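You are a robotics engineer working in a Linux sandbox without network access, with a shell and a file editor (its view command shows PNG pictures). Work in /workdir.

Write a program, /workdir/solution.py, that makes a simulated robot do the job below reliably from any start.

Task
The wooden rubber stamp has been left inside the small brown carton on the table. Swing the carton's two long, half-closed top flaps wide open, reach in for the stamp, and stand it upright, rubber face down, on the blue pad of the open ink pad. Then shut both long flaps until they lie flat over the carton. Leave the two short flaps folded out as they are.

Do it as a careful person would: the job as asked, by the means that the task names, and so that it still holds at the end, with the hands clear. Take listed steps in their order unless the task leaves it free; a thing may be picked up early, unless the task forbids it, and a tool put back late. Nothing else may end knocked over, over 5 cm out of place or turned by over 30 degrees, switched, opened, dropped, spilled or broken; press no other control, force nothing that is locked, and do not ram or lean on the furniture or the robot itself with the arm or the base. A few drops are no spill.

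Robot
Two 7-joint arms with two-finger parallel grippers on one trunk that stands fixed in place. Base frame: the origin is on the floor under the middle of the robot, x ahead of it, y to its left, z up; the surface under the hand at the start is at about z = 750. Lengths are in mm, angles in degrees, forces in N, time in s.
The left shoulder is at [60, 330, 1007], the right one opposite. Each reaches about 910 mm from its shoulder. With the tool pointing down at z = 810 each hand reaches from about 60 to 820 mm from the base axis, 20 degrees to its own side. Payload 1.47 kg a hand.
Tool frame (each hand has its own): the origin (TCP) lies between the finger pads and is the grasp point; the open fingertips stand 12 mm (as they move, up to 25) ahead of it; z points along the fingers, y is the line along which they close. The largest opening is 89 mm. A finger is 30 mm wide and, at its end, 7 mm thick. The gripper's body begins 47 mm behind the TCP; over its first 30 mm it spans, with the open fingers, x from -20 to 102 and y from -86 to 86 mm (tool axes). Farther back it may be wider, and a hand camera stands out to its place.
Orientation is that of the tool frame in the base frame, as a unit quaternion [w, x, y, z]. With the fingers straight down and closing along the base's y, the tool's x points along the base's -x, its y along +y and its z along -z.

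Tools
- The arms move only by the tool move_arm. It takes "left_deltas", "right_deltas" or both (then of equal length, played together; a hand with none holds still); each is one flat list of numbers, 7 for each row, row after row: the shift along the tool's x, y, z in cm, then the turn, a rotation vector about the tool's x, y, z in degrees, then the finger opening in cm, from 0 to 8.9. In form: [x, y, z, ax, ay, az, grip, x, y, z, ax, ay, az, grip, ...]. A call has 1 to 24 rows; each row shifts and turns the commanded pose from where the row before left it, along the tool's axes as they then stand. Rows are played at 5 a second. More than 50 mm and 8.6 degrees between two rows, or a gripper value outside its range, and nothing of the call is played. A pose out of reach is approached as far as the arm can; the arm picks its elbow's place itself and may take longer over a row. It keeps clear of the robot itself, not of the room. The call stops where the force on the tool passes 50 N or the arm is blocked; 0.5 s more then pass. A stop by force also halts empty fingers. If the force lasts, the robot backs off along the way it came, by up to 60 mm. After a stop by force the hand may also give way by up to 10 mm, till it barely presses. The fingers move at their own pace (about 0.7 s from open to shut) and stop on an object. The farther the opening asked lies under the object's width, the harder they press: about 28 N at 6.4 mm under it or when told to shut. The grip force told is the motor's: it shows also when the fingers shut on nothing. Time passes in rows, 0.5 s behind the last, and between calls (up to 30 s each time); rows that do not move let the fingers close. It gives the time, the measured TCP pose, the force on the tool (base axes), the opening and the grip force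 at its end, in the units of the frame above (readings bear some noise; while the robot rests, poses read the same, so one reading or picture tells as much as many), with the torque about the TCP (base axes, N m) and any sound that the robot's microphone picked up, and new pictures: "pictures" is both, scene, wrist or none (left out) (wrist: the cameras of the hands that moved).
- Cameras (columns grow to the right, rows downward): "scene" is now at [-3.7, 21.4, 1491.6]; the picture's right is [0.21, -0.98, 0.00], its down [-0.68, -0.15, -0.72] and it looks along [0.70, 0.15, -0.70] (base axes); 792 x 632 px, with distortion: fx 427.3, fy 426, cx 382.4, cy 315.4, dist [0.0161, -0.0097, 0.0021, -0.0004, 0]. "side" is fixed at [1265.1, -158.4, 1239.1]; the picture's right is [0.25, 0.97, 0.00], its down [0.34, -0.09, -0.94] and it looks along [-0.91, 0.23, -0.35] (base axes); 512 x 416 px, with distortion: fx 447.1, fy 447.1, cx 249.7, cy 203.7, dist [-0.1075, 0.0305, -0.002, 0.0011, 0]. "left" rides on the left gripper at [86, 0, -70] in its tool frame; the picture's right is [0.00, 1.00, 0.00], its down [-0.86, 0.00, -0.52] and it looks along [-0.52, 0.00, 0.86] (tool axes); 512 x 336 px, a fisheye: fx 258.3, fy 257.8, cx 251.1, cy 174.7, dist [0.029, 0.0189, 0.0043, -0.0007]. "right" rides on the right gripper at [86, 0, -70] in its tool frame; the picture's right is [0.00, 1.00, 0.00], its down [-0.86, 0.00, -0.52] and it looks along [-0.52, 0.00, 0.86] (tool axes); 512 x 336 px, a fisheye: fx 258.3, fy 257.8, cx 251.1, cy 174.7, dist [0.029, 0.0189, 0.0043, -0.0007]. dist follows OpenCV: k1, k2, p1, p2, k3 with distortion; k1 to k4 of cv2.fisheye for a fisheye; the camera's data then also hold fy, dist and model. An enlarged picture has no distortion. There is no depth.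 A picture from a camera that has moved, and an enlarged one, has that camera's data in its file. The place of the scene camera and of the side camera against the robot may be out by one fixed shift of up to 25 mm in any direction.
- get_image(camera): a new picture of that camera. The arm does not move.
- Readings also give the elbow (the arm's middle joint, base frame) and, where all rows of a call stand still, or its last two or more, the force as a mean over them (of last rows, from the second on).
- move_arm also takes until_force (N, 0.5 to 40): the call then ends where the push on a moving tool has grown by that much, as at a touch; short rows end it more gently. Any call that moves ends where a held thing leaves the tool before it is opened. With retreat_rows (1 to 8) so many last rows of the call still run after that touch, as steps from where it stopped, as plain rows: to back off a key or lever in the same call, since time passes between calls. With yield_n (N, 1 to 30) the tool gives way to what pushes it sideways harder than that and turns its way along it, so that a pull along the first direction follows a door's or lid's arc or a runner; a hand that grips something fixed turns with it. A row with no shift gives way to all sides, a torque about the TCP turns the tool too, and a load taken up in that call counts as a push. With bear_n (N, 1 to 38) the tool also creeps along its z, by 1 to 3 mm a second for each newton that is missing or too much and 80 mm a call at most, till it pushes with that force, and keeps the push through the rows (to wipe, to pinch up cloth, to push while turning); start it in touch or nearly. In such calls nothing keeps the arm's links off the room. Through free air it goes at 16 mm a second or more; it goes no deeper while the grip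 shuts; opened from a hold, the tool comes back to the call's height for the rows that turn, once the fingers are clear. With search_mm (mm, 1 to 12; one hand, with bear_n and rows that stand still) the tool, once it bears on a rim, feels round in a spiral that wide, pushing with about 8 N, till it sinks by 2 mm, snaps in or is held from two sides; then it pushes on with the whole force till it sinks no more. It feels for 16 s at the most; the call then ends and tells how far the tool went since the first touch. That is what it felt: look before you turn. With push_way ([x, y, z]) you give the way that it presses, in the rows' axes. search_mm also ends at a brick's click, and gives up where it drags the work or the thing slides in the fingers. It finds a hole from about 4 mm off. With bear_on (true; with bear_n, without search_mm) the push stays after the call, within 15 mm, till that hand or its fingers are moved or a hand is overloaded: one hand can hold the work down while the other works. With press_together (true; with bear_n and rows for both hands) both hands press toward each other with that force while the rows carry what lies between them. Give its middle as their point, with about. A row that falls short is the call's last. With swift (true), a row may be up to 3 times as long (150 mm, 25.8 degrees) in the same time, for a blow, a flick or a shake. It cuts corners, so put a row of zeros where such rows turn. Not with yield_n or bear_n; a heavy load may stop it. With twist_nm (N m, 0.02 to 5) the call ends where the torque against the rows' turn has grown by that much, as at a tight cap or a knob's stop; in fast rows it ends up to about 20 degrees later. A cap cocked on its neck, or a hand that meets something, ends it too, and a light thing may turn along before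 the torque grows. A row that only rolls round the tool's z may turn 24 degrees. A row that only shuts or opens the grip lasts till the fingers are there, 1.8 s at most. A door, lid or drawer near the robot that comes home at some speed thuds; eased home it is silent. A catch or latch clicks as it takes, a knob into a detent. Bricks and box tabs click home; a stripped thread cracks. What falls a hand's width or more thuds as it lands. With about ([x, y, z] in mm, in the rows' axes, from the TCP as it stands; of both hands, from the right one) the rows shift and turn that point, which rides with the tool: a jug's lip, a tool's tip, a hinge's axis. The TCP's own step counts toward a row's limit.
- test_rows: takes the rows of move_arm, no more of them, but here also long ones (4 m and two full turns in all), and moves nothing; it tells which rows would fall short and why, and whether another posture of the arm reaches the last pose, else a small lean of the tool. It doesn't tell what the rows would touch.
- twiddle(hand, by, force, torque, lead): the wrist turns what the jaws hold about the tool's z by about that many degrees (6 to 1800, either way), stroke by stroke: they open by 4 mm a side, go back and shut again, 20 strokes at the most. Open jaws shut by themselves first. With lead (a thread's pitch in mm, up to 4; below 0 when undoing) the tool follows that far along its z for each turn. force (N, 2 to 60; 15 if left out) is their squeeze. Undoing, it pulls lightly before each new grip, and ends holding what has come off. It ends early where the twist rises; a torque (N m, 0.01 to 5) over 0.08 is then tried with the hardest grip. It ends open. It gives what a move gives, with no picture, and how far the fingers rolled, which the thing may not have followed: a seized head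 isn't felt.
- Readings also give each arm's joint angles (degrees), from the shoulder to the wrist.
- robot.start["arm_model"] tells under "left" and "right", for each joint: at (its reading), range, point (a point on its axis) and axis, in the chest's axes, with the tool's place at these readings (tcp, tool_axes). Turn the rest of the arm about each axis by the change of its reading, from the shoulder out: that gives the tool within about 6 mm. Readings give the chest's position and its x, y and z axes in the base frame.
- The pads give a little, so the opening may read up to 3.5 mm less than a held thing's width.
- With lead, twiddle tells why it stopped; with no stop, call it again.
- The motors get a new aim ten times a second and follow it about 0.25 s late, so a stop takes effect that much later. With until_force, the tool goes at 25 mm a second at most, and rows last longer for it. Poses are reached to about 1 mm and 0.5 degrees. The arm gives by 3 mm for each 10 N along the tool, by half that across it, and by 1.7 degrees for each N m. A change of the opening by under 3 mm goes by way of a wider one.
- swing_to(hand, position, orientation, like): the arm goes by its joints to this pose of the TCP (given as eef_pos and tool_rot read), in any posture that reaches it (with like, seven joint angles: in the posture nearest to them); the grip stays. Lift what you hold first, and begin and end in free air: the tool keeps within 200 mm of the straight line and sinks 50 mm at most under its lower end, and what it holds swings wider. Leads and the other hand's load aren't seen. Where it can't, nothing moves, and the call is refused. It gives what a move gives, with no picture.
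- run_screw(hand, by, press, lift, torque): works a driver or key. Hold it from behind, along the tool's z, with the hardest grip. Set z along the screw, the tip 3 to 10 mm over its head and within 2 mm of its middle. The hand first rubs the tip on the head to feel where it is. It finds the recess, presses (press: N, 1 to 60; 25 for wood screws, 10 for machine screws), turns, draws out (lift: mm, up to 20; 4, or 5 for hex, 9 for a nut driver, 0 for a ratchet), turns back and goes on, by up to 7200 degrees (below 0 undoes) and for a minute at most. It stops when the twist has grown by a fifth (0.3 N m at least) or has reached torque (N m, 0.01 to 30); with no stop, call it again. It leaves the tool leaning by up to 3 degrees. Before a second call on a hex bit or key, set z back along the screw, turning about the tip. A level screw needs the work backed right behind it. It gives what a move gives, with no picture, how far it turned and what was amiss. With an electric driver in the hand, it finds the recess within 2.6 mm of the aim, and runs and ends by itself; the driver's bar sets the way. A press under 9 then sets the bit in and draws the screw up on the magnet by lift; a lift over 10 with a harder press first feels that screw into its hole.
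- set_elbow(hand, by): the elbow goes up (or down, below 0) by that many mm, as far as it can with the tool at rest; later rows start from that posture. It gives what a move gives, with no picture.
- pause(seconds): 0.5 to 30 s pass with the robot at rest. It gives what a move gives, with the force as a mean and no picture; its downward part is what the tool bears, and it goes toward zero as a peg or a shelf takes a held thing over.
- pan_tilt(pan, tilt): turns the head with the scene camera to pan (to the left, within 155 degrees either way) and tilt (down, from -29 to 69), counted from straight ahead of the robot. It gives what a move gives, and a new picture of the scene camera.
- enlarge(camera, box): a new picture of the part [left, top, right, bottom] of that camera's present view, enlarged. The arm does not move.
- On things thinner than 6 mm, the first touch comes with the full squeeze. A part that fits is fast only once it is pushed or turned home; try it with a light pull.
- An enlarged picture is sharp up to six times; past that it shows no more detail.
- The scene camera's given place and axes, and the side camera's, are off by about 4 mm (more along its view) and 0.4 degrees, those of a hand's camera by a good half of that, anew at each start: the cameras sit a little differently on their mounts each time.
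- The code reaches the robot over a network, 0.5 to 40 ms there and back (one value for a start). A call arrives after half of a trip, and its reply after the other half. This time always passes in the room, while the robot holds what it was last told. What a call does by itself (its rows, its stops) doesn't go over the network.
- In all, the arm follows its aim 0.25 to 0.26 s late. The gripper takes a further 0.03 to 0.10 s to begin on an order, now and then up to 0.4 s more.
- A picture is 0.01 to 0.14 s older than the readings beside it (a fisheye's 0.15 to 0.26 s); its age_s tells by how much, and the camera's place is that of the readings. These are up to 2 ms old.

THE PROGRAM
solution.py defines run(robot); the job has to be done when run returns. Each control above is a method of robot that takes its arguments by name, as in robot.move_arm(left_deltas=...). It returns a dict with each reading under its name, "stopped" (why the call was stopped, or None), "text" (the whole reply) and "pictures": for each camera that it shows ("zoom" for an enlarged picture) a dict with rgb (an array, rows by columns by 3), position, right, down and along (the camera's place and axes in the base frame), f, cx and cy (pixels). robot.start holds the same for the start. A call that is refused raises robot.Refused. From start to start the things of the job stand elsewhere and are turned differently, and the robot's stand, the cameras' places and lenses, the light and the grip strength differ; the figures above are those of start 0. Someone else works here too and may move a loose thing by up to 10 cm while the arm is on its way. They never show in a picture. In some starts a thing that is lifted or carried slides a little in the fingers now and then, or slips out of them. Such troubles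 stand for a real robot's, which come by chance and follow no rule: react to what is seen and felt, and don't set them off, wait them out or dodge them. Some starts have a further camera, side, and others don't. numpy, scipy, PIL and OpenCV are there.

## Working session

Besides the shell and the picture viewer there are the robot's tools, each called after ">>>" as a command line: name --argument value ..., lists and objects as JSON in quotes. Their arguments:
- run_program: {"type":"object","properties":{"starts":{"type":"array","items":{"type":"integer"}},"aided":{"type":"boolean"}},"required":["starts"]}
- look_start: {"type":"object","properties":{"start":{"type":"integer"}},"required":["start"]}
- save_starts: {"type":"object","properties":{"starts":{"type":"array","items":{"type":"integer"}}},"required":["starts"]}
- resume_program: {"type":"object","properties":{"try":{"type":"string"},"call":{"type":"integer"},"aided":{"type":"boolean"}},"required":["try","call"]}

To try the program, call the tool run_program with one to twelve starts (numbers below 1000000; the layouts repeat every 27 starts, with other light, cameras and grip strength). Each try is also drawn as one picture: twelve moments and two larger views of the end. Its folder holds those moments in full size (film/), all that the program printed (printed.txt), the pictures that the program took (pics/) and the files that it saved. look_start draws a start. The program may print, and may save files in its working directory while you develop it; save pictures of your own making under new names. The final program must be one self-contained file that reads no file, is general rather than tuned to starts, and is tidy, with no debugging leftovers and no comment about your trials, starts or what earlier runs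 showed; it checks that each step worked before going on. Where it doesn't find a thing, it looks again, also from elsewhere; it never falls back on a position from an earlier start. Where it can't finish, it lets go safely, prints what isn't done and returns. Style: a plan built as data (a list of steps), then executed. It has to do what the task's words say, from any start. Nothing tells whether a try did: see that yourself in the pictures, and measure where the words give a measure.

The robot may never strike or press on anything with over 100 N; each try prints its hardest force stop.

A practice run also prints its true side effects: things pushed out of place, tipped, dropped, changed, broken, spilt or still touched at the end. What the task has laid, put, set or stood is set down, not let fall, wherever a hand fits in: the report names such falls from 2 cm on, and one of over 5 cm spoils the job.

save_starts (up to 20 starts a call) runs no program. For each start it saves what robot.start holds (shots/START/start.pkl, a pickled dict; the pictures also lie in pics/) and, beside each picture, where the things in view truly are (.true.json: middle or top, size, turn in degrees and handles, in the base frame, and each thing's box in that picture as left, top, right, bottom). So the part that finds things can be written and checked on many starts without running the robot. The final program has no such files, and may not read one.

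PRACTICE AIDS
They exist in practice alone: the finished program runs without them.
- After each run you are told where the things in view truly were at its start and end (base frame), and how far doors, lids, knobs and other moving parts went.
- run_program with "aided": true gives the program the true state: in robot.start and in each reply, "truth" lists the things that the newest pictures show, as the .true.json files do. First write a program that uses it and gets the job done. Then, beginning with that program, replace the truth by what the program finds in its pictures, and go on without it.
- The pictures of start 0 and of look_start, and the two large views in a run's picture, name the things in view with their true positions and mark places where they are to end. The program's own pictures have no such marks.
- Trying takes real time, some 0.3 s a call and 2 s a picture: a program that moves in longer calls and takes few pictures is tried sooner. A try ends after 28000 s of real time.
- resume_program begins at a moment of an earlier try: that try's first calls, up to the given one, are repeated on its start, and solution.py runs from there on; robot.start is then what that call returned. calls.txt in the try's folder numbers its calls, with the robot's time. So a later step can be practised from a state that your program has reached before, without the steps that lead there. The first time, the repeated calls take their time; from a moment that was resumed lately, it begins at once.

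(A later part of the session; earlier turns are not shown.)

```bash
cd /workdir && ls && wc -l dev/src/* && cat dev/src/1_shapes.py
```

```text
dev
pics
runs
shots
solution.py
start0
  248 dev/src/1_shapes.py
  442 dev/src/2_vision.py
  255 dev/src/3_planning.py
  144 dev/src/4_robot.py
  383 dev/src/5_steps.py
 1472 total
"""Open the carton, stand its rubber stamp on the ink pad, and shut the carton again.

Lengths are in mm and angles in degrees. A pose is a 4 x 4 matrix in the base frame. A box is
the 4 x 4 matrix that maps the cube [-1, 1]^3 onto it. The plan is the list PLAN at the end.
"""
from dataclasses import dataclass, replace
from functools import cached_property, partial
from itertools import chain, product
from typing import Callable

import cv2
import numpy as np
from scipy import ndimage
from scipy.spatial.transform import Rotation


class Snag(Exception):
    """An attempt went wrong in a way that a fresh look and another attempt may mend."""


# ---------------------------------------------------------------------------------------------
# Geometry

UP = np.array([0.0, 0.0, 1.0])
CORNERS = np.array(list(product((-1.0, 1.0), repeat=3)))
NO_BOXES = np.zeros((0, 4, 4))


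def spin(axis, angle):
    """The poses that are turned by the given angles about a coordinate axis."""
    angle = np.radians(np.asarray(angle, float))
    i, j = {"x": (1, 2), "y": (2, 0), "z": (0, 1)}[axis]
    poses = np.tile(np.eye(4), angle.shape + (1, 1))
    poses[..., i, i] = poses[..., j, j] = np.cos(angle)
    poses[..., j, i] = np.sin(angle)
    poses[..., i, j] = -np.sin(angle)
    return poses


def shift(x, y, z):
    """The poses that are shifted by the given lengths."""
    offset = np.stack(np.broadcast_arrays(x, y, z), -1)
    poses = np.tile(np.eye(4), offset.shape[:-1] + (1, 1))
    poses[..., :3, 3] = offset
    return poses


def place_of(poses):
    return poses[..., :3, 3]


def moved(poses, offset):
    """The poses shifted along the base axes."""
    return shift(*np.moveaxis(np.asarray(offset, float), -1, 0)) @ poses


def carry(poses, points):
    """The points (n, 3), given in each of the poses' own axes, in the base frame."""
    return points @ np.swapaxes(poses[..., :3, :3], -1, -2) + poses[..., None, :3, 3]


def within(frame, points, half):
    """Which points lie over the rectangle with these half sizes in the frame's x and y."""
    return (np.abs(carry(np.linalg.inv(frame), points)[..., :2]) < half).all(-1)


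def unit(vectors):
    return vectors / np.maximum(np.linalg.norm(vectors, axis=-1, keepdims=True), 1e-9)


def heading_of(vectors):
    return np.degrees(np.arctan2(vectors[..., 1], vectors[..., 0]))


def wrap(angle, period=360.0):
    return (angle + period / 2) % period - period / 2


def difference(a, b):
    """The shift (base axes) and the turn (a's axes) that lead from pose a to pose b."""
    turn = Rotation.from_matrix(a[:3, :3].T @ b[:3, :3]).as_rotvec(degrees=True)
    return place_of(b) - place_of(a), turn


def differ(a, b, length, angle):
    offset, turn = difference(a, b)
    return np.linalg.norm(offset) > length or np.linalg.norm(turn) > angle


def subdivide(path, stride, twist):
    """The poses along a path, after its first, no more than stride and twist apart."""
    poses = []
    for a, b in zip(path, path[1:]):
        offset, turn = difference(a, b)
        count = max(1, int(np.ceil(max(np.linalg.norm(offset) / stride,
                                       np.linalg.norm(turn) / twist))))
        for share in np.arange(1, count + 1) / count:
            pose = moved(a, offset * share)
            pose[:3, :3] = a[:3, :3] @ Rotation.from_rotvec(turn * share, degrees=True).as_matrix()
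            poses.append(pose)
    return np.array(poses)


def box(xs, ys, zs):
    """The box with these limits along the three axes."""
    limits = np.array([xs, ys, zs], float)
    return shift(*limits.mean(1)) @ np.diag([*np.ptp(limits, axis=1) / 2, 1.0])


def separation(a, b):
    """How far apart two equally long lists of boxes are at least; negative where they overlap."""
    edges_a, edges_b = np.swapaxes(a[:, :3, :3], 1, 2), np.swapaxes(b[:, :3, :3], 1, 2)
    crossed = np.cross(unit(edges_a)[:, :, None], unit(edges_b)[:, None]).reshape(-1, 9, 3)
    crossed = np.where(np.linalg.norm(crossed, axis=-1, keepdims=True) < 1e-3, UP, crossed)
    axes = unit(np.concatenate([edges_a, edges_b, crossed], 1))
    between = np.abs(axes @ (place_of(a) - place_of(b))[..., None])[..., 0]
    spans = np.abs(axes @ a[:, :3, :3]).sum(-1) + np.abs(axes @ b[:, :3, :3]).sum(-1)
    return (between - spans).max(1)


# ---------------------------------------------------------------------------------------------
# The shapes of the things and of the hand

TABLE = 750.0
LEFT, RIGHT = 1, -1
HANDS = {LEFT: "left", RIGHT: "right"}

CARTON_LENGTH, CARTON_WIDTH, CARTON_HEIGHT, CARD = 250.0, 180.0, 130.0, 4.0
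FLAP_DEPTH, SHORT_FLAP_DEPTH, FLAP_LIMIT = 88.0, 80.0, 170.0
CARTON_HALF = np.array([CARTON_LENGTH, CARTON_WIDTH]) / 2
RIM = TABLE + CARTON_HEIGHT
LONG_FLAP = box((-CARTON_LENGTH / 2, CARTON_LENGTH / 2), (-FLAP_DEPTH, 0), (0, CARD))
FLAP_INDEX = {LEFT: -2, RIGHT: -1}

# The stamp's own axes: the origin in the middle of the rubber face, x along it, z up the handle.
STAMP_BLOCK = box((-31, 31), (-14.5, 14.5), (3, 19))
STAMP_FACE = box((-28, 28), (-12.5, 12.5), (0, 3))
KNOB_HEIGHT, KNOB_RADIUS = 56.0, 16.0
STAMP_BOXES = np.array([STAMP_BLOCK, STAMP_FACE, box((-14, 14), (-14, 14), (19, 71))])
POSTURES = {
    "upright": np.eye(4),
    "on its side": shift(0, 0, 14.4) @ spin("x", 88.3),
    "on its end": shift(0, 0, 35.8) @ spin("y", 112),
}

# The ink pad's own axes: the origin in the middle of the blue top, x along it.
PAD_HALF = np.array([50.0, 31.0])
PAD_TOP = TABLE + 14.0
PAD_CASE = box((-55, 55), (-36, 36), (TABLE - PAD_TOP, 0))


def knob_of(stamp):
    return place_of(stamp @ shift(0, 0, KNOB_HEIGHT))


def hinge_frame(side):
    """A long flap's hinge in the carton's axes, with x along it and y pointing outward."""
    return spin("z", 90 - 90 * side) @ shift(0, CARTON_WIDTH / 2, CARTON_HEIGHT)


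def carton_body():
    """The floor, the walls and the folded-out short flaps in the carton's axes."""
    u, v = CARTON_LENGTH / 2, CARTON_WIDTH / 2
    long_wall = box((-u, u), (v - CARD, v), (0, CARTON_HEIGHT))
    short_wall = box((u - CARD, u), (-v, v), (0, CARTON_HEIGHT - 5))
    short_flap = (shift(u, 0, CARTON_HEIGHT - 5) @ spin("y", FLAP_LIMIT)
                  @ box((-SHORT_FLAP_DEPTH, 0), (CARD - v, v - CARD), (0, CARD)))
    half = np.array([long_wall, short_wall, short_flap])
    return np.array([box((-u, u), (-v, v), (0, CARD)), *half, *spin("z", 180) @ half])


CARTON_BODY = carton_body()


def carton_frames(values):
    """The axes of body, left flap and right flap, for rows of x, y, yaw and the flaps' angles."""
    x, y, yaw, left, right = np.moveaxis(np.asarray(values, float), -1, 0)
    frame = shift(x, y, TABLE) @ spin("z", yaw)
    return frame, *(frame @ hinge_frame(side) @ spin("x", -angle)
                    for side, angle in ((LEFT, left), (RIGHT, right)))


def carton_boxes(values):
    frame, *flaps = carton_frames(values)
    return np.concatenate([frame[..., None, :, :] @ CARTON_BODY, np.stack(flaps, -3) @ LONG_FLAP], -3)


@dataclass(frozen=True)
class Carton:
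    """Where the carton stands, and how far its long flaps are open (0 is shut)."""
    x: float
    y: float
    yaw: float
    left: float
    right: float

    @property
    def values(self):
        return np.array([self.x, self.y, self.yaw, self.left, self.right])

    @property
    def frame(self):
        return shift(self.x, self.y, TABLE) @ spin("z", self.yaw)

    @property
    def boxes(self):
        return carton_boxes(self.values)

    def angle(self, side):
        return getattr(self, HANDS[side])

    def with_angle(self, side, angle):
        return replace(self, **{HANDS[side]: angle})

    def flap_frame(self, side, angle):
        """Axes in which the flap lies along -y from its hinge, with z out of its outer face."""
        return self.frame @ hinge_frame(side) @ spin("x", -angle)


WIDEST = 89.0
FINGER_BOXES = 4


def hand_boxes(opening):
    """The hand in the tool's axes: pads and fingers first, then linkage, body, camera, wrist."""
    def at_opening(values):
        return np.interp(opening, (0, 35, 55, WIDEST), values)

    inner, tip = opening / 2, at_opening((25, 25, 22.5, 12))
    knuckle_y, knuckle_z = at_opening((52, 68, 76, 87)), at_opening((-38, -47, -54, -68))
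    halves = [box((-16, 16), (inner, inner + 7), (tip - 41, tip)),
              box((-11, 11), (inner + 6, inner + 14), (tip - 41, tip - 10)),
              box((-14, 14), (inner, (inner + 16 + knuckle_y) / 2), (-60, tip - 42)),
              box((-8, 8), (inner, knuckle_y), (-95, (tip - 46 + knuckle_z) / 2))]
    return np.array([*(spin("z", turn) @ half for half in halves for turn in (0, 180)),
                     box((-23, 30), (-53, 53), (-85, -47)),
                     box((-39, 39), (-53, 53), (-160, -85)),
                     box((-57, -33), (-14, 14), (-121, -82)),
                     box((30, 85), (-7, 7), (-130, -88)),
                     box((72, 111), (-15, 15), (-101, -66)),
                     box((-48, 48), (-48, 48), (-295, -160))])


def tool_turn(heading, tilt):
    """The tool leaning from straight down toward a heading; above 0 the camera is on top."""
    return spin("z", heading) @ spin("y", -np.asarray(tilt, float)) @ spin("x", 180)
```

```bash
cd /workdir && cat dev/src/2_vision.py
```

```text
# ---------------------------------------------------------------------------------------------
# Vision: colours tell roughly where a thing is, and its edges tell exactly

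# Each colour's hue, how far it may stray from that, and its least strength.
COLOURS = {"cloth": (5, 27, 0.22), "card": (-60, 28, 0.22), "blue": (122, 38, 0.28)}
WORK_AREA = ((250.0, 1000.0), (-700.0, 700.0))


def edge_strokes(boxes, spacing):
    """Short strokes along the edges of boxes; each two rows are the ends of one stroke."""
    strokes = []
    for shape, axis in product(boxes, range(3)):
        count = int(2 * np.linalg.norm(shape[:3, axis]) / spacing)
        ends = [(2 * (k + end) / count - 1, a, b)
                for a, b, k, end in product((-1, 1), (-1, 1), range(count), (0.45, 0.55))]
        strokes.append(carry(shape, np.roll(np.reshape(ends, (-1, 3)), axis, 1)))
    return np.concatenate(strokes)


def in_sight(eye, points, boxes):
    """Which points (..., n, 3) are not hidden from the eye by the boxes (..., m, 4, 4)."""
    into = np.linalg.inv(boxes).astype(np.float32)
    rays = np.swapaxes(points - eye, -1, -2).astype(np.float32)
    pace = 1 / (into[..., :3, :3] @ rays[..., None, :, :] + 1e-7)
    middle = -(into @ np.float32([*eye, 1]))[..., :3, None] * pace
    enter, leave = (middle - np.abs(pace)).max(-2), (middle + np.abs(pace)).min(-2)
    inside = leave.clip(0, 1) - enter.clip(0, 1)
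    return inside.max(-2, initial=0) * np.linalg.norm(rays, axis=-2) < 1.0


def lattice(xs, ys, step):
    """The points of a grid in the plane z = 0, as an array of columns, rows and coordinates."""
    x, y = np.meshgrid(np.arange(xs[0], xs[1] + 1e-6, step), np.arange(ys[0], ys[1] + 1e-6, step),
                       indexing="ij")
    return np.stack([x, y, np.zeros_like(x)], -1)


def climb(score, values, steps):
    """Tries all steps up and down from the values, and goes on while the score rises."""
    moves = np.array(list(product(*[(0, -step, step) if step else (0,) for step in steps])))
    for _ in range(8):
        best = score(values + moves).argmax()
        if best == 0:
            break
        values = values + moves[best]
    return values


def peaks(scores, count, spacing):
    """The indices of the highest local maxima of a map."""
    tops = np.argwhere((scores == ndimage.maximum_filter(scores, 2 * spacing + 1)) & (scores > 0))
    return [tuple(top) for top in tops[np.argsort(-scores[tuple(tops.T)])[:count]]]


class View:
    """A picture with its camera, and with the boxes that stand in the foreground."""

    def __init__(self, picture, foreground):
        self.picture, self.foreground, self.edge_maps = picture, foreground, {}
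        self.size = np.array(picture["rgb"].shape[1::-1])
        self.pose = shift(*picture["position"])
        self.pose[:3, :3] = np.column_stack([picture[axis] for axis in ("right", "down", "along")])
        self.eye = place_of(self.pose)

    def past(self, boxes):
        """The same view with more boxes in the foreground."""
        return View(self.picture, np.concatenate([self.foreground, boxes]))

    def project(self, points):
        """The pixels of points; far outside the picture for those that the lens can't show."""
        x, y, z = np.moveaxis((points - self.eye) @ self.pose[:3, :3], -1, 0)
        lens = self.picture
        aside = np.sqrt(x * x + y * y) + 1e-9
        if lens.get("model") == "fisheye":
            angle = np.arctan2(aside, z)
            bent = angle * np.polyval([*lens["dist"][::-1], 1], angle ** 2) / aside
            a, b, shown = x * bent, y * bent, angle < 1.4
        else:
            a, b, shown = x / z.clip(1e-3), y / z.clip(1e-3), aside < 1.8 * z
            if "dist" in lens:
                k1, k2, p1, p2, k3 = lens["dist"]
                square = (a * a + b * b).clip(0, 4)
                bent = np.polyval([k3, k2, k1, 1], square) + 2 * (p1 * b + p2 * a)
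                a, b = a * bent + p2 * square, b * bent + p1 * square
        pixels = np.stack([lens["f"] * a + lens["cx"],
                           lens.get("fy", lens["f"]) * b + lens["cy"]], -1)
        return np.where(shown[..., None], pixels, -1e4)

    def scale_at(self, point):
        """The pixels for each mm of a thing at that point."""
        return self.picture["f"] / np.linalg.norm(point - self.eye)

    @staticmethod
    def sample(image, pixels):
        """The image's values at the pixels, and zero outside it."""
        flat = pixels.reshape(-1, 2).astype(np.float32)
        block = np.resize(flat, (len(flat) // 1000 + 1, 1000, 2))
        values = cv2.remap(image, block, None, cv2.INTER_LINEAR)
        return values.reshape(-1, *image.shape[2:])[:len(flat)].reshape(
            pixels.shape[:-1] + image.shape[2:])

    @cached_property
    def unhidden(self):
        """A mask of the picture without its border and its foreground."""
        mask = np.zeros(self.size[::-1], np.float32)
        mask[3:-3, 3:-3] = 1
        skin = np.array(list(product(np.linspace(-1, 1, 7), repeat=3)))
        for part in self.foreground:
            pixels = self.project(carry(part, skin))
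            pixels = pixels[pixels[:, 0] > -1e4]
            holds_eye = np.abs(carry(np.linalg.inv(part), self.eye[None])).max() < 1.2
            if len(pixels) > 2 and not holds_eye:
                cv2.fillConvexPoly(mask, cv2.convexHull(pixels.round().astype(np.int32)), 0)
        return mask

    def shades(self, blur, floor):
        """The brightness, redness and blueness of each pixel, as logarithms."""
        smooth = cv2.GaussianBlur(self.picture["rgb"].astype(np.float32), (0, 0), blur)
        red, green, blue = np.moveaxis(np.log(smooth + floor), -1, 0)
        return np.stack([(red + green + blue) / 3, red - green, blue - green], -1)

    @cached_property
    def masks(self):
        """For each colour a mask of the pixels that have it."""
        shades = self.shades(1.0, 4)
        hue, strength = heading_of(shades[..., 1:]), np.linalg.norm(shades[..., 1:], axis=-1)
        masks = {name: (np.abs(wrap(hue - middle)) < stray) & (strength > least)
                 for name, (middle, stray, least) in COLOURS.items()}
        masks["dark"] = shades[..., 0] < np.median(shades[..., 0][self.unhidden > 0]) - 0.55
        return {name: self.unhidden * mask for name, mask in masks.items()}

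    def shows(self, colour, points):
        """For each point, 1 where the picture has that colour there and else 0."""
        return self.sample(self.masks[colour], self.project(points))

    def edges(self, blur):
        """For each pixel the squared slopes of the shades, in units of the picture's grain."""
        blur = round(2 ** (round(2 * np.log2(max(blur, 0.8))) / 2), 2)
        if blur not in self.edge_maps:
            down, right = np.gradient(self.shades(blur, 12) * np.float32([1, 0.8, 0.8]), axis=(0, 1))
            tensor = np.stack([right * right, right * down, down * down], -1).sum(-2)
            grain = np.median((tensor[..., 0] + tensor[..., 2])[self.unhidden > 0])
            self.edge_maps[blur] = np.dstack([tensor / (6 * grain + 1e-9), self.unhidden])
        return self.edge_maps[blur]

    def support(self, strokes, blur):
        """For each stroke how well an edge runs along it (0 to 1), and whether it can be seen."""
        pixels = self.project(strokes)
        first, second = pixels[..., ::2, :], pixels[..., 1::2, :]
        u, v = np.moveaxis(unit(second - first), -1, 0)
        edges = self.edges(blur * self.scale_at(strokes.reshape(-1, 3).mean(0)))
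        xx, xy, yy, seen = np.moveaxis(self.sample(edges, (first + second) / 2), -1, 0)
        along = (xx * u * u + 2 * xy * u * v + yy * v * v).clip(0)
        strength = (np.sqrt((xx + yy - along).clip(0)) - 1.5 * np.sqrt(along)).clip(0)
        return strength / (strength + 1), seen


class Model:
    """A thing whose outline can be laid over pictures for any values of its free quantities."""

    def boxes(self, values):
        raise NotImplementedError

    def strokes(self, values, eye):
        raise NotImplementedError

    def visible(self, view, values, screens):
        """Which strokes neither the thing itself nor the screens hide."""
        points = self.strokes(values, view.eye)[..., ::2, :]
        boxes = self.boxes(values)
        screens = np.broadcast_to(screens, boxes.shape[:-3] + screens.shape)
        return in_sight(view.eye, points, np.concatenate([boxes, screens], -3))

    def evidence(self, views, values, blur, screens=NO_BOXES, visible=None):
        """The summed support of all strokes that can be seen, and their number."""
        total = count = 0.0
        for k, view in enumerate(views):
            support, seen = view.support(self.strokes(values, view.eye), blur)
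            seen = seen * (visible[k] if visible else self.visible(view, values, screens))
            total, count = total + (support * seen).sum(-1), count + seen.sum(-1)
        return total, count

    def quality(self, views, values, blur, screens=NO_BOXES):
        total, count = self.evidence(views, values, blur, screens)
        return total / (count + 5)

    def refine(self, views, values, steps, blurs, screens=NO_BOXES, leeway=np.inf):
        """Fits the values to ever finer edges; the steps are those for a blur of 1 mm.

        A value that strays from zero by its leeway costs as much as one stroke can earn.
        """
        for blur in blurs:
            visible = [self.visible(view, values, screens) for view in views]

            def score(trials):
                total, count = self.evidence(views, trials, blur, visible=visible)
                return total - 0.15 * count - ((trials / leeway) ** 2).sum(-1)

            for share in (1.0, 0.4):
                values = climb(score, values, np.array(steps) * blur * share)
        return values


class CartonModel(Model):
    """The values are those of a Carton."""
    BODY, FLAP = edge_strokes(CARTON_BODY, 16), edge_strokes([LONG_FLAP], 12)
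    FLAP_FACE = lattice((-100, 100), (-78, -18), 20).reshape(-1, 3)

    def boxes(self, values):
        return carton_boxes(values)

    def strokes(self, values, eye):
        frame, *flaps = carton_frames(values)
        return np.concatenate([carry(frame, self.BODY), *(carry(f, self.FLAP) for f in flaps)], -2)

    def scan_flap(self, views, carton, flap):
        """The carton with the angle of one flap that explains the pictures best."""
        angles = np.arange(0, FLAP_LIMIT + 1, 2.5)
        trials = np.array([carton.with_angle(flap, angle).values for angle in angles])
        total, count = self.evidence(views, trials, 1.5)
        face = carry(carton.flap_frame(flap, angles), self.FLAP_FACE)
        see_through = sum(view.shows("cloth", face).sum(-1) for view in views)
        return carton.with_angle(flap, angles[(total - 0.25 * count - see_through).argmax()])


def spot_carton(views, carton, reach):
    """Roughly where, within reach of its last place, a carton with such flaps is."""
    def cardness(points):
        card, cloth = (sum(view.shows(colour, points) for view in views) for colour in ("card", "cloth"))
        return (card - cloth) / np.maximum(card + cloth, 1)

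    step, levels = 10.0, TABLE + np.array([10.0, 65.0, 125.0])
    ground = lattice(*[(at - reach - 250, at + reach + 250) for at in (carton.x, carton.y)], step)
    maps = [cardness(ground + level * UP).astype(np.float32) for level in levels]
    patch = lattice((-250, 250), (-250, 250), step)
    flaps_out = [FLAP_DEPTH * max(0, -np.cos(np.radians(carton.angle(side)))) for side in HANDS]
    found = []
    for yaw in np.arange(-45, 46, 7.5) + carton.yaw:
        u, v, _ = np.moveaxis(carry(spin("z", -yaw), patch), -1, 0)
        along, across = np.abs(u) < CARTON_LENGTH / 2, np.abs(v) < CARTON_WIDTH / 2
        top = (across & (np.abs(u) < CARTON_LENGTH / 2 + SHORT_FLAP_DEPTH)
               | along & (v < CARTON_WIDTH / 2 + flaps_out[0]) & (-v < CARTON_WIDTH / 2 + flaps_out[1]))
        scores = 0
        for shape, level in zip((along & across, along & across, top), maps):
            rim = ndimage.binary_dilation(shape, iterations=4) & ~shape
            template = (shape / shape.sum() - 0.5 * rim / rim.sum()).astype(np.float32)
            scores = scores + cv2.matchTemplate(level, template, cv2.TM_CCORR) / len(levels)
        cell = np.unravel_index(scores.argmax(), scores.shape)
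        x, y = np.array(cell) * step - reach + (carton.x, carton.y)
        found.append((scores.max(), replace(carton, x=x, y=y, yaw=yaw)))
    score, carton = max(found, key=lambda entry: entry[0])
    return carton if score > 0.5 else None


def fit_carton(views, carton, flaps):
    """The carton's exact place and the angles of the given flaps, or None if it isn't seen."""
    model = CartonModel()
    carton = spot_carton(views, carton, 130)
    if carton is None:
        return None
    for blurs in ((8, 4, 2), (2, 1.2)):
        carton = Carton(*model.refine(views, carton.values, (1, 1, 0.4, 0, 0), blurs))
        for flap in flaps:
            carton = model.scan_flap(views, carton, flap)
    return carton if model.quality(views, carton.values, 1.5) > 0.2 else None


class PadModel(Model):
    """The values are x, y and yaw."""
    STROKES = edge_strokes([box(*np.outer(PAD_HALF, (-1, 1)), (0, 0))], 6)
    AREA = lattice((-68, 68), (-50, 50), 4).reshape(-1, 3)
    BEYOND = (np.abs(AREA[:, :2]) - PAD_HALF).max(1)

    @staticmethod
    def pose(values):
        x, y, yaw = np.moveaxis(values, -1, 0)
        return shift(x, y, PAD_TOP) @ spin("z", yaw)

    def boxes(self, values):
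        return np.zeros(values.shape[:-1] + (0, 4, 4))

    def strokes(self, values, eye):
        return carry(self.pose(values), self.STROKES)

    def likeness(self, view, values):
        """How much a place looks like a blue rectangle of the pad's size with a dark rim."""
        pixels = view.project(carry(self.pose(values), self.AREA))
        seen, blue, dark = (view.sample(mask, pixels)
                            for mask in (view.unhidden, view.masks["blue"], view.masks["dark"]))

        def share(mask, zone):
            return mask[..., zone].sum(-1) / (seen[..., zone].sum(-1) + 0.1 * zone.sum())

        return (share(blue, self.BEYOND < -2) - 2 * share(blue, self.BEYOND > 6)
                + 0.3 * share(dark * (1 - blue), np.abs(self.BEYOND - 3) < 2.5))


def spot_pads(view, area):
    """The places in the area that look most like the ink pad, with their scores."""
    model, step = PadModel(), 4.0
    ground = lattice(*area, step) + PAD_TOP * UP
    blue = view.shows("blue", ground).astype(np.float32)
    blobs = ndimage.gaussian_filter(blue, 18 / step) - ndimage.gaussian_filter(blue, 50 / step)
    found = []
    for cell in peaks(blobs, 5, 8):
        if blobs[cell] > 0.1:
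            score = partial(model.likeness, view)
            trials = np.array([(*ground[cell][:2], yaw) for yaw in range(0, 180, 30)])
            starts = trials[np.argsort(-score(trials))[:2]]
            for values in starts:
                for steps in ((8, 8, 12), (3, 3, 4)):
                    values = climb(score, values, steps)
                found.append((float(score(values)), values))
    return sorted(found, key=lambda entry: -entry[0])


def fit_pad(view, near, reach):
    """The exact pose of the ink pad within reach of a point, or None if it isn't seen there."""
    found = spot_pads(view, [(at - reach, at + reach) for at in near[:2]])
    if not found or found[0][0] < 0.65:
        return None
    model = PadModel()
    return model.pose(model.refine([view], found[0][1], (1, 1, 1.5), (1.5, 0.8)))


class StampModel(Model):
    """The values are a shift of the knob and turns about it, in the given axes, from a pose."""
    STROKES = edge_strokes([STAMP_BLOCK], 5)
    RING = np.radians(np.arange(0, 360, 10).repeat(2) + np.tile((-1, 1), 36))

    def __init__(self, stamp, axes=np.eye(4)):
        self.axes = moved(axes, knob_of(stamp) - place_of(axes))
        self.local = np.linalg.inv(self.axes) @ stamp

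    def pose(self, values):
        x, y, z, roll, pitch, yaw = np.moveaxis(values, -1, 0)
        return (self.axes @ shift(x, y, z) @ spin("x", roll) @ spin("y", pitch) @ spin("z", yaw)
                @ self.local)

    @classmethod
    def ring(cls, knobs, eye):
        """Strokes round the outline that knobs at these places show to the eye."""
        ray = unit(knobs - eye)
        first = unit(np.cross(ray, (0.3, 0.9, 0.3)))
        spokes = (first[..., None, :] * np.cos(cls.RING)[:, None]
                  + np.cross(ray, first)[..., None, :] * np.sin(cls.RING)[:, None])
        return knobs[..., None, :] + KNOB_RADIUS * spokes

    def boxes(self, values):
        knob = box((-12, 12), (-12, 12), (KNOB_HEIGHT - 12, KNOB_HEIGHT + 12))
        return self.pose(values)[..., None, :, :] @ np.array([STAMP_BLOCK, knob])

    def strokes(self, values, eye):
        pose = self.pose(values)
        return np.concatenate([carry(pose, self.STROKES), self.ring(knob_of(pose), eye)], -2)


def find_stamp(view, near, reach, grounds, screens):
    """The pose of a stamp that rests within reach of a point, or None if none is seen.

    The grounds are the rectangles (frame, half sizes) on which it may rest, the highest first.
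    """
    turns = np.zeros((36, 6))
    turns[:, 5] = np.arange(0, 360, 10)
    found = []
    for (k, (frame, half)), posture in product(enumerate(grounds), POSTURES.values()):
        middle = carry(np.linalg.inv(frame), near[None])[0, :2]
        area = np.clip(np.add.outer(middle, (-reach, reach)).T, -half, half).T
        places = carry(frame, lattice(*area, 2.5) + knob_of(posture)[2] * UP)
        possible = in_sight(view.eye, places, screens) & (np.ptp(area, axis=1) > 0).all()
        for higher in grounds[:k]:
            possible &= ~within(higher[0], places, higher[1])
        if not possible.any():
            continue
        support, seen = view.support(StampModel.ring(places, view.eye), 1.2)
        roundness = (support * seen).mean(-1) * possible
        for cell in peaks(roundness, 4, 4):
            stamp = frame @ posture
            model = StampModel(moved(stamp, places[cell] - knob_of(stamp)), frame)
            values = turns[model.quality([view], turns, 1.8, screens).argmax()]
            values = model.refine([view], values, (1, 1, 0, 0, 0, 2), (1.5,), screens)
            found.append((model.quality([view], values, 1.0, screens), model, values))
    fits = []
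    for _, model, values in sorted(found, key=lambda entry: -entry[0])[:4]:
        values = model.refine([view], values, (1, 1, 0, 0, 0, 2), (1.0, 0.6), screens)
        fits.append((model.quality([view], values, 0.7, screens), model.pose(values)))
    quality, stamp = max(fits, key=lambda entry: entry[0], default=(0, None))
    return stamp if quality > 0.3 else None


def fit_held_stamp(views, stamp, tool):
    """The stamp's pose between the fingers, where it may have slid and turned, or None."""
    model = StampModel(stamp, tool)
    values = model.refine(views, np.zeros(6), (1, 0.5, 1, 1.5, 1.5, 1.5), (2.5, 1.4, 0.7),
                          leeway=np.array([4, 2, 4, 3, 7, 5]))
    return model.pose(values) if model.quality(views, values, 0.7) > 0.25 else None


class HeightMap:
    """How high the other things on the table are at most; all is high until it has been seen."""
    STEP = 10.0
    LEVELS = TABLE + np.arange(0, 230, 10)
    GROUND = lattice(*WORK_AREA, STEP)

    def __init__(self):
        self.tops = np.full(self.GROUND.shape[:2], self.LEVELS[-1])
        self.bare = np.zeros(self.tops.shape, bool)

    def carve(self, views, carton, pad):
        """Counts as free all space through which the cloth shows in one of the views."""
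        space = self.GROUND[:, :, None] + self.LEVELS[:, None] * UP
        free = np.max([view.shows("cloth", space) for view in views], 0) > 0.5
        free[..., -1] = True
        tops = self.LEVELS[free.argmax(-1)]
        self.bare = free[..., 0]
        table = np.zeros(tops.shape, np.uint8)
        cells = np.argwhere(ndimage.binary_opening(self.bare, iterations=2))[:, ::-1]
        cv2.fillConvexPoly(table, cv2.convexHull(cells.astype(np.int32)), 1)
        modelled = (within(carton.frame, self.GROUND, CARTON_HALF + (120, 50))
                    | within(pad, self.GROUND, PAD_HALF + (30, 100)) & (tops < TABLE + 120))
        tall = (table > 0) & ~modelled & (tops > TABLE + 45)
        self.tops = ndimage.grey_dilation(ndimage.grey_opening(np.where(tall, tops, TABLE), 3), 3)

    def at(self, points):
        cells = ((points[..., :2] - self.GROUND[0, 0, :2]) / self.STEP).round().astype(int)
        cells = cells.clip(0, np.array(self.tops.shape) - 1)
        return self.tops[cells[..., 0], cells[..., 1]]

    def free_spot(self, carton, pad):
        """A bare place near the pad with room all round it, or None."""
        def distance_from(cells):
            return ndimage.distance_transform_edt(~cells) * self.STEP

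        tall = (self.tops > TABLE) | within(carton.frame, self.GROUND, CARTON_HALF + FLAP_DEPTH)
        taken = ~self.bare | within(pad, self.GROUND, PAD_HALF + (20, 90))
        cost = (np.linalg.norm(self.GROUND[..., :2] - pad[:2, 3], axis=-1) / 4
                + (140 - distance_from(tall)).clip(0) + np.abs(self.GROUND[..., 0] - 580) / 3)
        cost[(distance_from(taken) < 35) | (distance_from(tall) < 50)] = np.inf
        cell = np.unravel_index(cost.argmin(), cost.shape)
        return self.GROUND[cell][:2] if np.isfinite(cost[cell]) else None
```

```bash
cd /workdir && cat dev/src/3_planning.py dev/src/4_robot.py
```

```text
# ---------------------------------------------------------------------------------------------
# Planning: where the hand has room, and how to push a flap and hold the stamp

SHOULDER = np.array([60.0, 330.0, 1007.0])
WRIST_BEHIND, WRIST_ASIDE, LONGEST_REACH, SHORTEST_REACH = 247.0, 76.0, 632.0, 215.0
AMPLE = 25.0
GRASP_OPENING = 52.0
UPRIGHT = 100.0


@dataclass(frozen=True)
class Room:
    """What the hand must keep off: modelled boxes, and the heights of all else on the table."""
    boxes: np.ndarray
    heights: HeightMap

    def clearance(self, tools, parts):
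        """The free space, up to AMPLE, round the parts (boxes in tool axes) at each tool pose."""
        placed = tools[:, None] @ parts
        corners = carry(placed, CORNERS)
        free = (corners[..., 2] - self.heights.at(corners)).min((1, 2)).clip(None, AMPLE)
        low, high = corners.min(2), corners.max(2)
        for obstacle in self.boxes:
            bounds = carry(obstacle, CORNERS)
            near = ((low < bounds.max(0) + AMPLE) & (high > bounds.min(0) - AMPLE)).all(-1)
            pose, part = np.nonzero(near & (free > 0)[:, None])
            others = np.broadcast_to(obstacle, (len(pose), 4, 4))
            np.minimum.at(free, pose, separation(placed[pose, part], others))
        return free


def crowding(clearance, least=3.0):
    """The cost of having only so much free space."""
    return np.where(clearance < least, np.inf, ((18 - clearance).clip(0) / 8) ** 2)


def strain(side, tools):
    """The cost to an arm of taking these tool poses; infinite where they are out of reach."""
    along = tools[..., :3, 2]
    arm = place_of(tools) - WRIST_BEHIND * along - SHOULDER * (1, side, 1)
    ahead = (arm * along).sum(-1)
    aside = np.linalg.norm(arm - ahead[..., None] * along, axis=-1) - WRIST_ASIDE
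    reach = np.hypot(ahead, aside)
    askew = wrap(heading_of(tools[..., :3, 0] + along) - heading_of(arm))
    across = (-side * tools[..., 1, 3] - 60).clip(0)
    cost = (((reach - 570).clip(0) / 30) ** 2 + ((330 - reach).clip(0) / 70) ** 2
            + (askew / 75) ** 2 + (across / 110) ** 2)
    return np.where((reach > LONGEST_REACH) | (reach < SHORTEST_REACH), np.inf, cost)


def camera_at(eye, target, heading=0.0):
    """The pose of a camera that looks at the target, with the heading at its picture's top."""
    along = unit(np.asarray(target, float) - eye)
    right = unit(np.cross(along, spin("z", heading)[:3, 0]))
    camera = shift(*eye)
    camera[:3, :3] = np.column_stack([right, np.cross(along, right), along])
    return camera


def plan_look(side, mount, points, room, parts, tool, shunned):
    """A tool pose, near the present one and away from shunned eyes, that shows the points."""
    target = points.mean(0)
    stances = np.array(list(product(range(-150, 151, 30), (0, 12, 25, 40), (290, 350, 410))))
    heading, lean, distance = stances.T
    eyes = place_of(shift(*target) @ spin("z", heading) @ spin("y", -lean) @ shift(0, 0, distance))
    tools = np.array([camera_at(eye, target, h) for eye, h in zip(eyes, heading)]) @ np.linalg.inv(mount)
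    hidden = np.array([1 - in_sight(eye, points, room.boxes).mean() for eye in eyes])
    turn = np.array([np.linalg.norm(difference(tool, other)[1]) for other in tools])
    cost = (strain(side, tools) + crowding(room.clearance(tools, parts), 18) + 12 * hidden
            + (lean / 30) ** 2 + (distance - 290) / 100 + (turn / 90) ** 2)
    for eye in shunned:
        cost += 8 * (np.linalg.norm(eyes - eye, axis=-1) < 90)
    if not np.isfinite(cost.min()):
        raise Snag("there is no room for the hand's camera")
    return tools[cost.argmin()]


@dataclass(frozen=True)
class Push:
    """A way to swing a flap with shut fingers: from hover, through entry, along the arc."""
    cost: float
    side: int
    hover: np.ndarray
    entry: np.ndarray
    arc: np.ndarray


def finger_points():
    """Points along the edges of the shut fingers, in the tool's axes."""
    edges = [(x, y, z) for x, y in product((-1, 1), repeat=2) for z in np.linspace(-1, 1, 30)]
    return carry(hand_boxes(0)[:FINGER_BOXES], np.array(edges)).reshape(-1, 3)


def touching(carton, flap, angle, turn, station, opening):
    """The tool pose, with the given turn, at which the fingers touch a flap near its free edge."""
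    frame = carton.flap_frame(flap, angle)
    points = carry(turn, finger_points()) @ frame[:3, :3]
    overlap = np.interp(angle, (42, 90), (14.5, 20)) if opening else 24.0
    innermost = points[:, 1].max()
    depth = points[points[:, 1] > innermost - overlap, 2]
    local = (station * flap, overlap - FLAP_DEPTH - innermost,
             -depth.max() if opening else CARD - depth.min())
    return moved(turn, carry(frame, np.array([local]))[0])


def plan_push(carton, flap, goal, room, sides):
    """The best way for one of the hands to swing a flap; the room must not hold that flap."""
    start = carton.angle(flap)
    opening = goal > start
    if opening or start < UPRIGHT:
        stances = [(0, 35), (0, 25), (0, 45), (25, 35), (-25, 35), (60 * flap, 55), (90 * flap, 55)]
        stations = (-10, -55)
    else:
        stances = [(-heading * flap, tilt) for tilt in (55, 62) for heading in (60, 45, 75, 90)]
        stations = (-15, -60, 30, 70)
    angles = np.linspace(start, goal, 2 + int(abs(goal - start) / 12))
    parts, pushes = hand_boxes(0), []
    for (rank, stance), (place, station) in product(enumerate(stances), enumerate(stations)):
        turn = tool_turn(carton.yaw + stance[0], stance[1])
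        arc = np.array([touching(carton, flap, angle, turn, station, opening) for angle in angles])
        length, along = carton.frame[:3, 0], turn[:3, 2]
        across = unit(np.cross(length, along))
        outward = carton.flap_frame(flap, start)[:3, 2]
        if start < UPRIGHT and not opening:
            across = outward
        entry = moved(arc[0], 9 * across * np.sign(across @ outward) * (-1 if opening else 1))
        hover = moved(entry, -70 * along)
        tools = np.concatenate([subdivide([hover, entry], 20, 90), arc[angles > 15]])
        flaps = carton.flap_frame(flap, angles) @ LONG_FLAP
        behind = (arc[:, None] @ parts[FINGER_BOXES:]).reshape(-1, 4, 4)
        off_flap = separation(behind, np.repeat(flaps, len(parts) - FINGER_BOXES, 0)).min()
        cost = (0.3 * rank + 0.3 * place + crowding(room.clearance(tools, parts).min())
                + (0 if off_flap > 0 else np.inf))
        pushes += [Push(cost + strain(side, tools).max() + (side != flap), side, hover, entry, arc)
                   for side in sides]
    best = min(pushes, key=lambda push: push.cost)
    if not np.isfinite(best.cost):
        raise Snag(f"no hand has room to swing the {HANDS[flap]} flap")
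    return best


# The ways to hold the knob, in the stamp's axes: the fingers always close square to the handle.
HOLDS = np.array([tool_turn(heading, tilt) for heading in range(0, 360, 10)
                  for tilt in (-75, -60, -45, -30, -15, 0, 15, 30, 40, 50, 60, 70)])


def holds_on(stamp):
    """The tool poses of all holds on a resting stamp, raised where the pads would touch ground."""
    tools = stamp @ shift(0, 0, KNOB_HEIGHT) @ HOLDS @ shift(0, 0, -6)
    ground = carry(stamp @ STAMP_BOXES[:2], CORNERS)[..., 2].min()
    pads = carry(tools[:, None] @ hand_boxes(2 * KNOB_RADIUS)[:2], CORNERS)
    lift = (ground + 3.5 - pads[..., 2].min((1, 2))).clip(0, 13)
    return moved(tools, lift[:, None] * UP)


def ways_out(tools):
    """For each tool pose two ways off a stamp, of three poses each: straight up, or back first."""
    back = -unit(tools[:, :3, 2] * (1, 1, 0))
    up = np.broadcast_to(UP, back.shape)
    offsets = np.array([[45 * up, 100 * up, 150 * up],
                        [50 * back + 15 * up, 105 * back + 18 * up, 110 * back + 90 * up]])
    return moved(tools[:, None, None], np.moveaxis(offsets, 2, 0))


def rate_holds(stamps, tools, room):
    """For tool poses at resting stamps: each hand's cost, and which way out suits each pose."""
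    stamps = np.broadcast_to(stamps, tools.shape)
    tilt = np.degrees(np.arccos((-tools[:, 2, 2]).clip(-1, 1)))
    camera_below = (-tools[:, 2, 0]).clip(0)
    cost = ((tilt - 28) / 30) ** 2 + 3 * camera_below + (4 * tools[:, 2, 1]) ** 2
    ways = ways_out(tools)
    strains = {side: np.maximum(strain(side, tools)[:, None], strain(side, ways[:, :, -1]))
               for side in HANDS}
    worth = np.flatnonzero((tilt < 75) & np.isfinite(np.minimum(*strains.values())).any(1))
    parts = hand_boxes(GRASP_OPENING)
    free = np.zeros((len(tools), 2))
    free[worth] = room.clearance(tools[worth], parts)[:, None]
    for way, step in product(range(2), range(3)):
        worth = np.flatnonzero(free[:, way] > 0)
        passing = ways[worth, way, step]
        carried = moved(stamps[worth], place_of(passing) - place_of(tools[worth]))
        free[worth, way] = np.min([free[worth, way], room.clearance(passing, parts),
                                   room.clearance(carried, STAMP_BOXES) + 6], 0)
    totals = {side: cost[:, None] + crowding(free) + strains[side] + (0, 1) for side in HANDS}
    return ({side: total.min(1) for side, total in totals.items()},
            {side: total.argmin(1) for side, total in totals.items()})


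def hold_costs(stamp, room):
    """The cost of every hold on a resting stamp, with one row for each hand."""
    return np.array(list(rate_holds(stamp, holds_on(stamp), room)[0].values()))


def pad_stands(pad):
    """The stamp's possible poses on the pad, and the cost of each for being askew."""
    askew = np.array([0, 10, -10, 18, -18] * 2)
    return pad @ spin("z", askew + np.repeat([0, 180], 5)), (askew / 10) ** 2


class Route:
    """The places to put the stamp next: on the pad, or on a free spot to take a new hold there."""
    REGRIP = 9.0

    def __init__(self, pad, spot, room):
        self.room, self.spot = room, spot
        self.stands, self.askew = pad_stands(pad)

    @cached_property
    def finishing(self):
        """The cost of each hold for standing the stamp on the pad."""
        return np.min([hold_costs(stand, self.room) + askew
                       for stand, askew in zip(self.stands, self.askew)], 0)

    @cached_property
    def rests(self):
        """The poses on the free spot, what each costs from there on, and its holds' costs."""
        turns = shift(*self.spot, TABLE) @ spin("z", np.arange(0, 360, 30))
        poses = np.concatenate([turns @ POSTURES[name] for name in ("upright", "on its side")])
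        holds = np.array([hold_costs(pose, self.room) for pose in poses])
        onward = self.REGRIP + (holds + self.finishing).min((1, 2))
        twice = (holds[:, None] + holds[None]).min((2, 3)) + onward + self.REGRIP
        return poses, np.minimum(onward, twice.min(1)), holds

    def take(self, stamp):
        """The hand, the tool pose and the way out with which to pick the stamp up."""
        tools = holds_on(stamp)
        costs, ways = rate_holds(stamp, tools, self.room)
        picking = np.array(list(costs.values()))
        total = picking + self.finishing
        if total.min() > picking.min() + self.REGRIP and self.spot is not None:
            _, onward, holds = self.rests
            total = np.minimum(total, picking + (holds + onward[:, None, None]).min(0))
        if not np.isfinite(total.min()):
            raise Snag("no hand has room to take the stamp to the pad")
        row, hold = np.unravel_index(total.argmin(), total.shape)
        side = list(HANDS)[row]
        return side, tools[hold], ways_out(tools[[hold]])[0, ways[side][hold]]

    def put(self, side, held):
        """The stamp's pose, the tool pose and the way in for a stamp held so in the tool's axes."""
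        def best_of(stamps, onward):
            tools = stamps @ np.linalg.inv(held)
            costs, ways = rate_holds(stamps, tools, self.room)
            k = (costs[side] + onward).argmin()
            return costs[side][k] + onward[k], stamps[k], tools[k], ways_out(tools)[k, ways[side][k]]

        options = [best_of(self.stands, self.askew)]
        if options[0][0] > self.REGRIP and self.spot is not None:
            options.append(best_of(*self.rests[:2]))
        cost, *best = min(options, key=lambda option: option[0])
        if not np.isfinite(cost):
            raise Snag("there is no room to put the stamp down as it is held")
        return best


# ---------------------------------------------------------------------------------------------
# The robot

MOST_ROWS = 24
EASY_JOINTS = (20, -40, -8, 138, -7, 50)
EASY_WRIST = np.array([370.0, 300.0, 1320.0])
LOOKING_DOWN = 31.0


def easy_pose(side, tool):
    """The tool so turned, with the wrist high in front of its shoulder."""
    return moved(tool, EASY_WRIST * (1, side, 1) + WRIST_BEHIND * tool[:3, 2] - place_of(tool))


class Arms:
    """Moves the hands to poses in the base frame and keeps their latest readings."""

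    def __init__(self, robot):
        self.robot, self.readings = robot, robot.start
        self.aims = {side: self.pose(side) for side in HANDS}
        self.openings = {side: WIDEST for side in HANDS}

    def pose(self, side):
        w, x, y, z = self.readings[f"{HANDS[side]}_tool_rot"]
        pose = shift(*self.readings[f"{HANDS[side]}_eef_pos"])
        pose[:3, :3] = Rotation.from_quat([x, y, z, w]).as_matrix()
        return pose

    def width(self, side):
        return self.readings[f"{HANDS[side]}_gripper_width"]

    def boxes(self):
        """Both hands as they stand."""
        return np.concatenate([self.pose(side) @ hand_boxes(self.width(side)) for side in HANDS])

    def _rows(self, side, poses):
        rows = []
        for a, b in zip(poses, poses[1:]):
            offset, turn = difference(a, b)
            rows += [*offset @ a[:3, :3] / 10, *turn, self.openings[side] / 10]
        return {f"{HANDS[side]}_deltas": [float(value) for value in rows]}

    def reaches(self, side, path):
        """Whether the arm can follow the path from its present posture."""
        picks = np.unique(np.linspace(0, len(path) - 1, MOST_ROWS).round().astype(int))
        rows = self._rows(side, [self.aims[side], *np.array(path)[picks]])
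        return "short" not in self.robot.test_rows(**rows)["text"]

    def follow(self, paths, stride=40.0, **options):
        """Moves each hand along its path, in step. Returns why they stopped early, or None."""
        paths = {side: subdivide([self.aims[side], *path, path[-1]], stride, min(8.0, stride / 2))
                 for side, path in paths.items()}
        shares = np.linspace(0, 1, max(map(len, paths.values())))
        for first in range(0, len(shares), MOST_ROWS):
            rows, ends = {}, {}
            for side, path in paths.items():
                part = path[(shares[first:first + MOST_ROWS] * (len(path) - 1)).round().astype(int)]
                rows.update(self._rows(side, [self.aims[side], *part]))
                ends[side] = part[-1]
            self.readings = self.robot.move_arm(**rows, pictures="none", **options)
            trouble = self.readings["stopped"]
            if not trouble and any(differ(end, self.pose(side), 6, 3) for side, end in ends.items()):
                trouble = "the hand fell short of its aim"
            self.aims.update({side: self.pose(side) for side in ends} if trouble else ends)
            if trouble:
                return trouble
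        return None

    def move(self, paths, stride=40.0, **options):
        trouble = self.follow(paths, stride, **options)
        if trouble:
            raise Snag(trouble)

    def grip(self, side, opening):
        """Opens or shuts the fingers where the hand stands."""
        if opening != self.openings[side]:
            self.openings[side] = opening
            self.follow({side: [self.aims[side]]})

    def twisted(self, side):
        """Whether the arm has wound itself far from its easy posture."""
        joints = self.readings[f"{HANDS[side]}_joint angles"]
        return abs(joints[2]) > 60 or abs(joints[4]) > 90 or joints[5] < 0 or abs(joints[6]) > 120

    def swing(self, side, tool, roll=0.0):
        """Goes by the joints to a pose high over the table, in the easiest posture for it."""
        x, y, z, w = Rotation.from_matrix(tool[:3, :3]).as_quat().tolist()
        self.readings = self.robot.swing_to(hand=HANDS[side], position=place_of(tool).tolist(),
                                            orientation=[w, x, y, z], like=[*EASY_JOINTS, roll])
        self.aims[side] = self.pose(side)
        if self.readings["stopped"]:
            raise Snag(self.readings["stopped"])

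    def _crossing(self, side, target, room, parts):
        """The lowest path to the target that rises, passes over all in its way, and sinks."""
        start = self.aims[side]
        for level in np.arange(min(start[2, 3], target[2, 3]), RIM + 320, 15):
            ends = [moved(pose, max(0, level - pose[2, 3]) * UP) for pose in (start, target)]
            if room.clearance(subdivide(ends, 15, 8), parts).min() >= 18:
                return [*ends, target]
        raise Snag("there is no free way for the hand")

    def travel(self, side, target, room, load=NO_BOXES, then=()):
        """Goes through free air to the target, in a posture that can also do the path 'then'."""
        parts = np.concatenate([hand_boxes(self.width(side)), load])
        for roll in (0.0, 140.0, -140.0, None):
            path = self._crossing(side, target, room, parts)
            if self.reaches(side, [*path, *then]):
                return self.move({side: path})
            if roll is None:
                raise Snag(f"the {HANDS[side]} arm can't reach there")
            self.follow({side: self._crossing(side, easy_pose(side, self.aims[side]), room, parts)})
            if self.aims[side][2, 3] < RIM + 160:
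                raise Snag(f"the {HANDS[side]} arm can't rise to change its posture")
            self.swing(side, easy_pose(side, target), roll)


class Cameras:
    """Takes pictures, and works out where a hand must be for its camera to see a place."""

    def __init__(self, robot, arms):
        self.robot, self.arms = robot, arms
        self.first = {name: View(picture, arms.boxes())
                      for name, picture in robot.start["pictures"].items()}
        self.mounts = {side: np.linalg.inv(arms.pose(side)) @ self.first[name].pose
                       for side, name in HANDS.items()}

    def wide(self, name):
        return View(self.robot.get_image(camera=name)["pictures"][name], self.arms.boxes())

    def from_head(self, pan, tilt):
        return View(self.robot.pan_tilt(pan=pan, tilt=tilt)["pictures"]["scene"], self.arms.boxes())

    def close_up(self, side, points):
        """An enlarged picture of the part of a hand camera's view that holds the points."""
        lens = self.first[HANDS[side]]
        here = self.arms.pose(side) @ self.mounts[side]
        pixels = lens.project(carry(lens.pose @ np.linalg.inv(here), points.reshape(-1, 3)))
        low = pixels.min(0).clip(0, lens.size - 60)
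        high = pixels.max(0).clip(low + 60, lens.size)
        reply = self.robot.enlarge(camera=HANDS[side], box=[int(v) for v in (*low, *high)])
        return View(reply["pictures"]["zoom"], self.arms.boxes())
```

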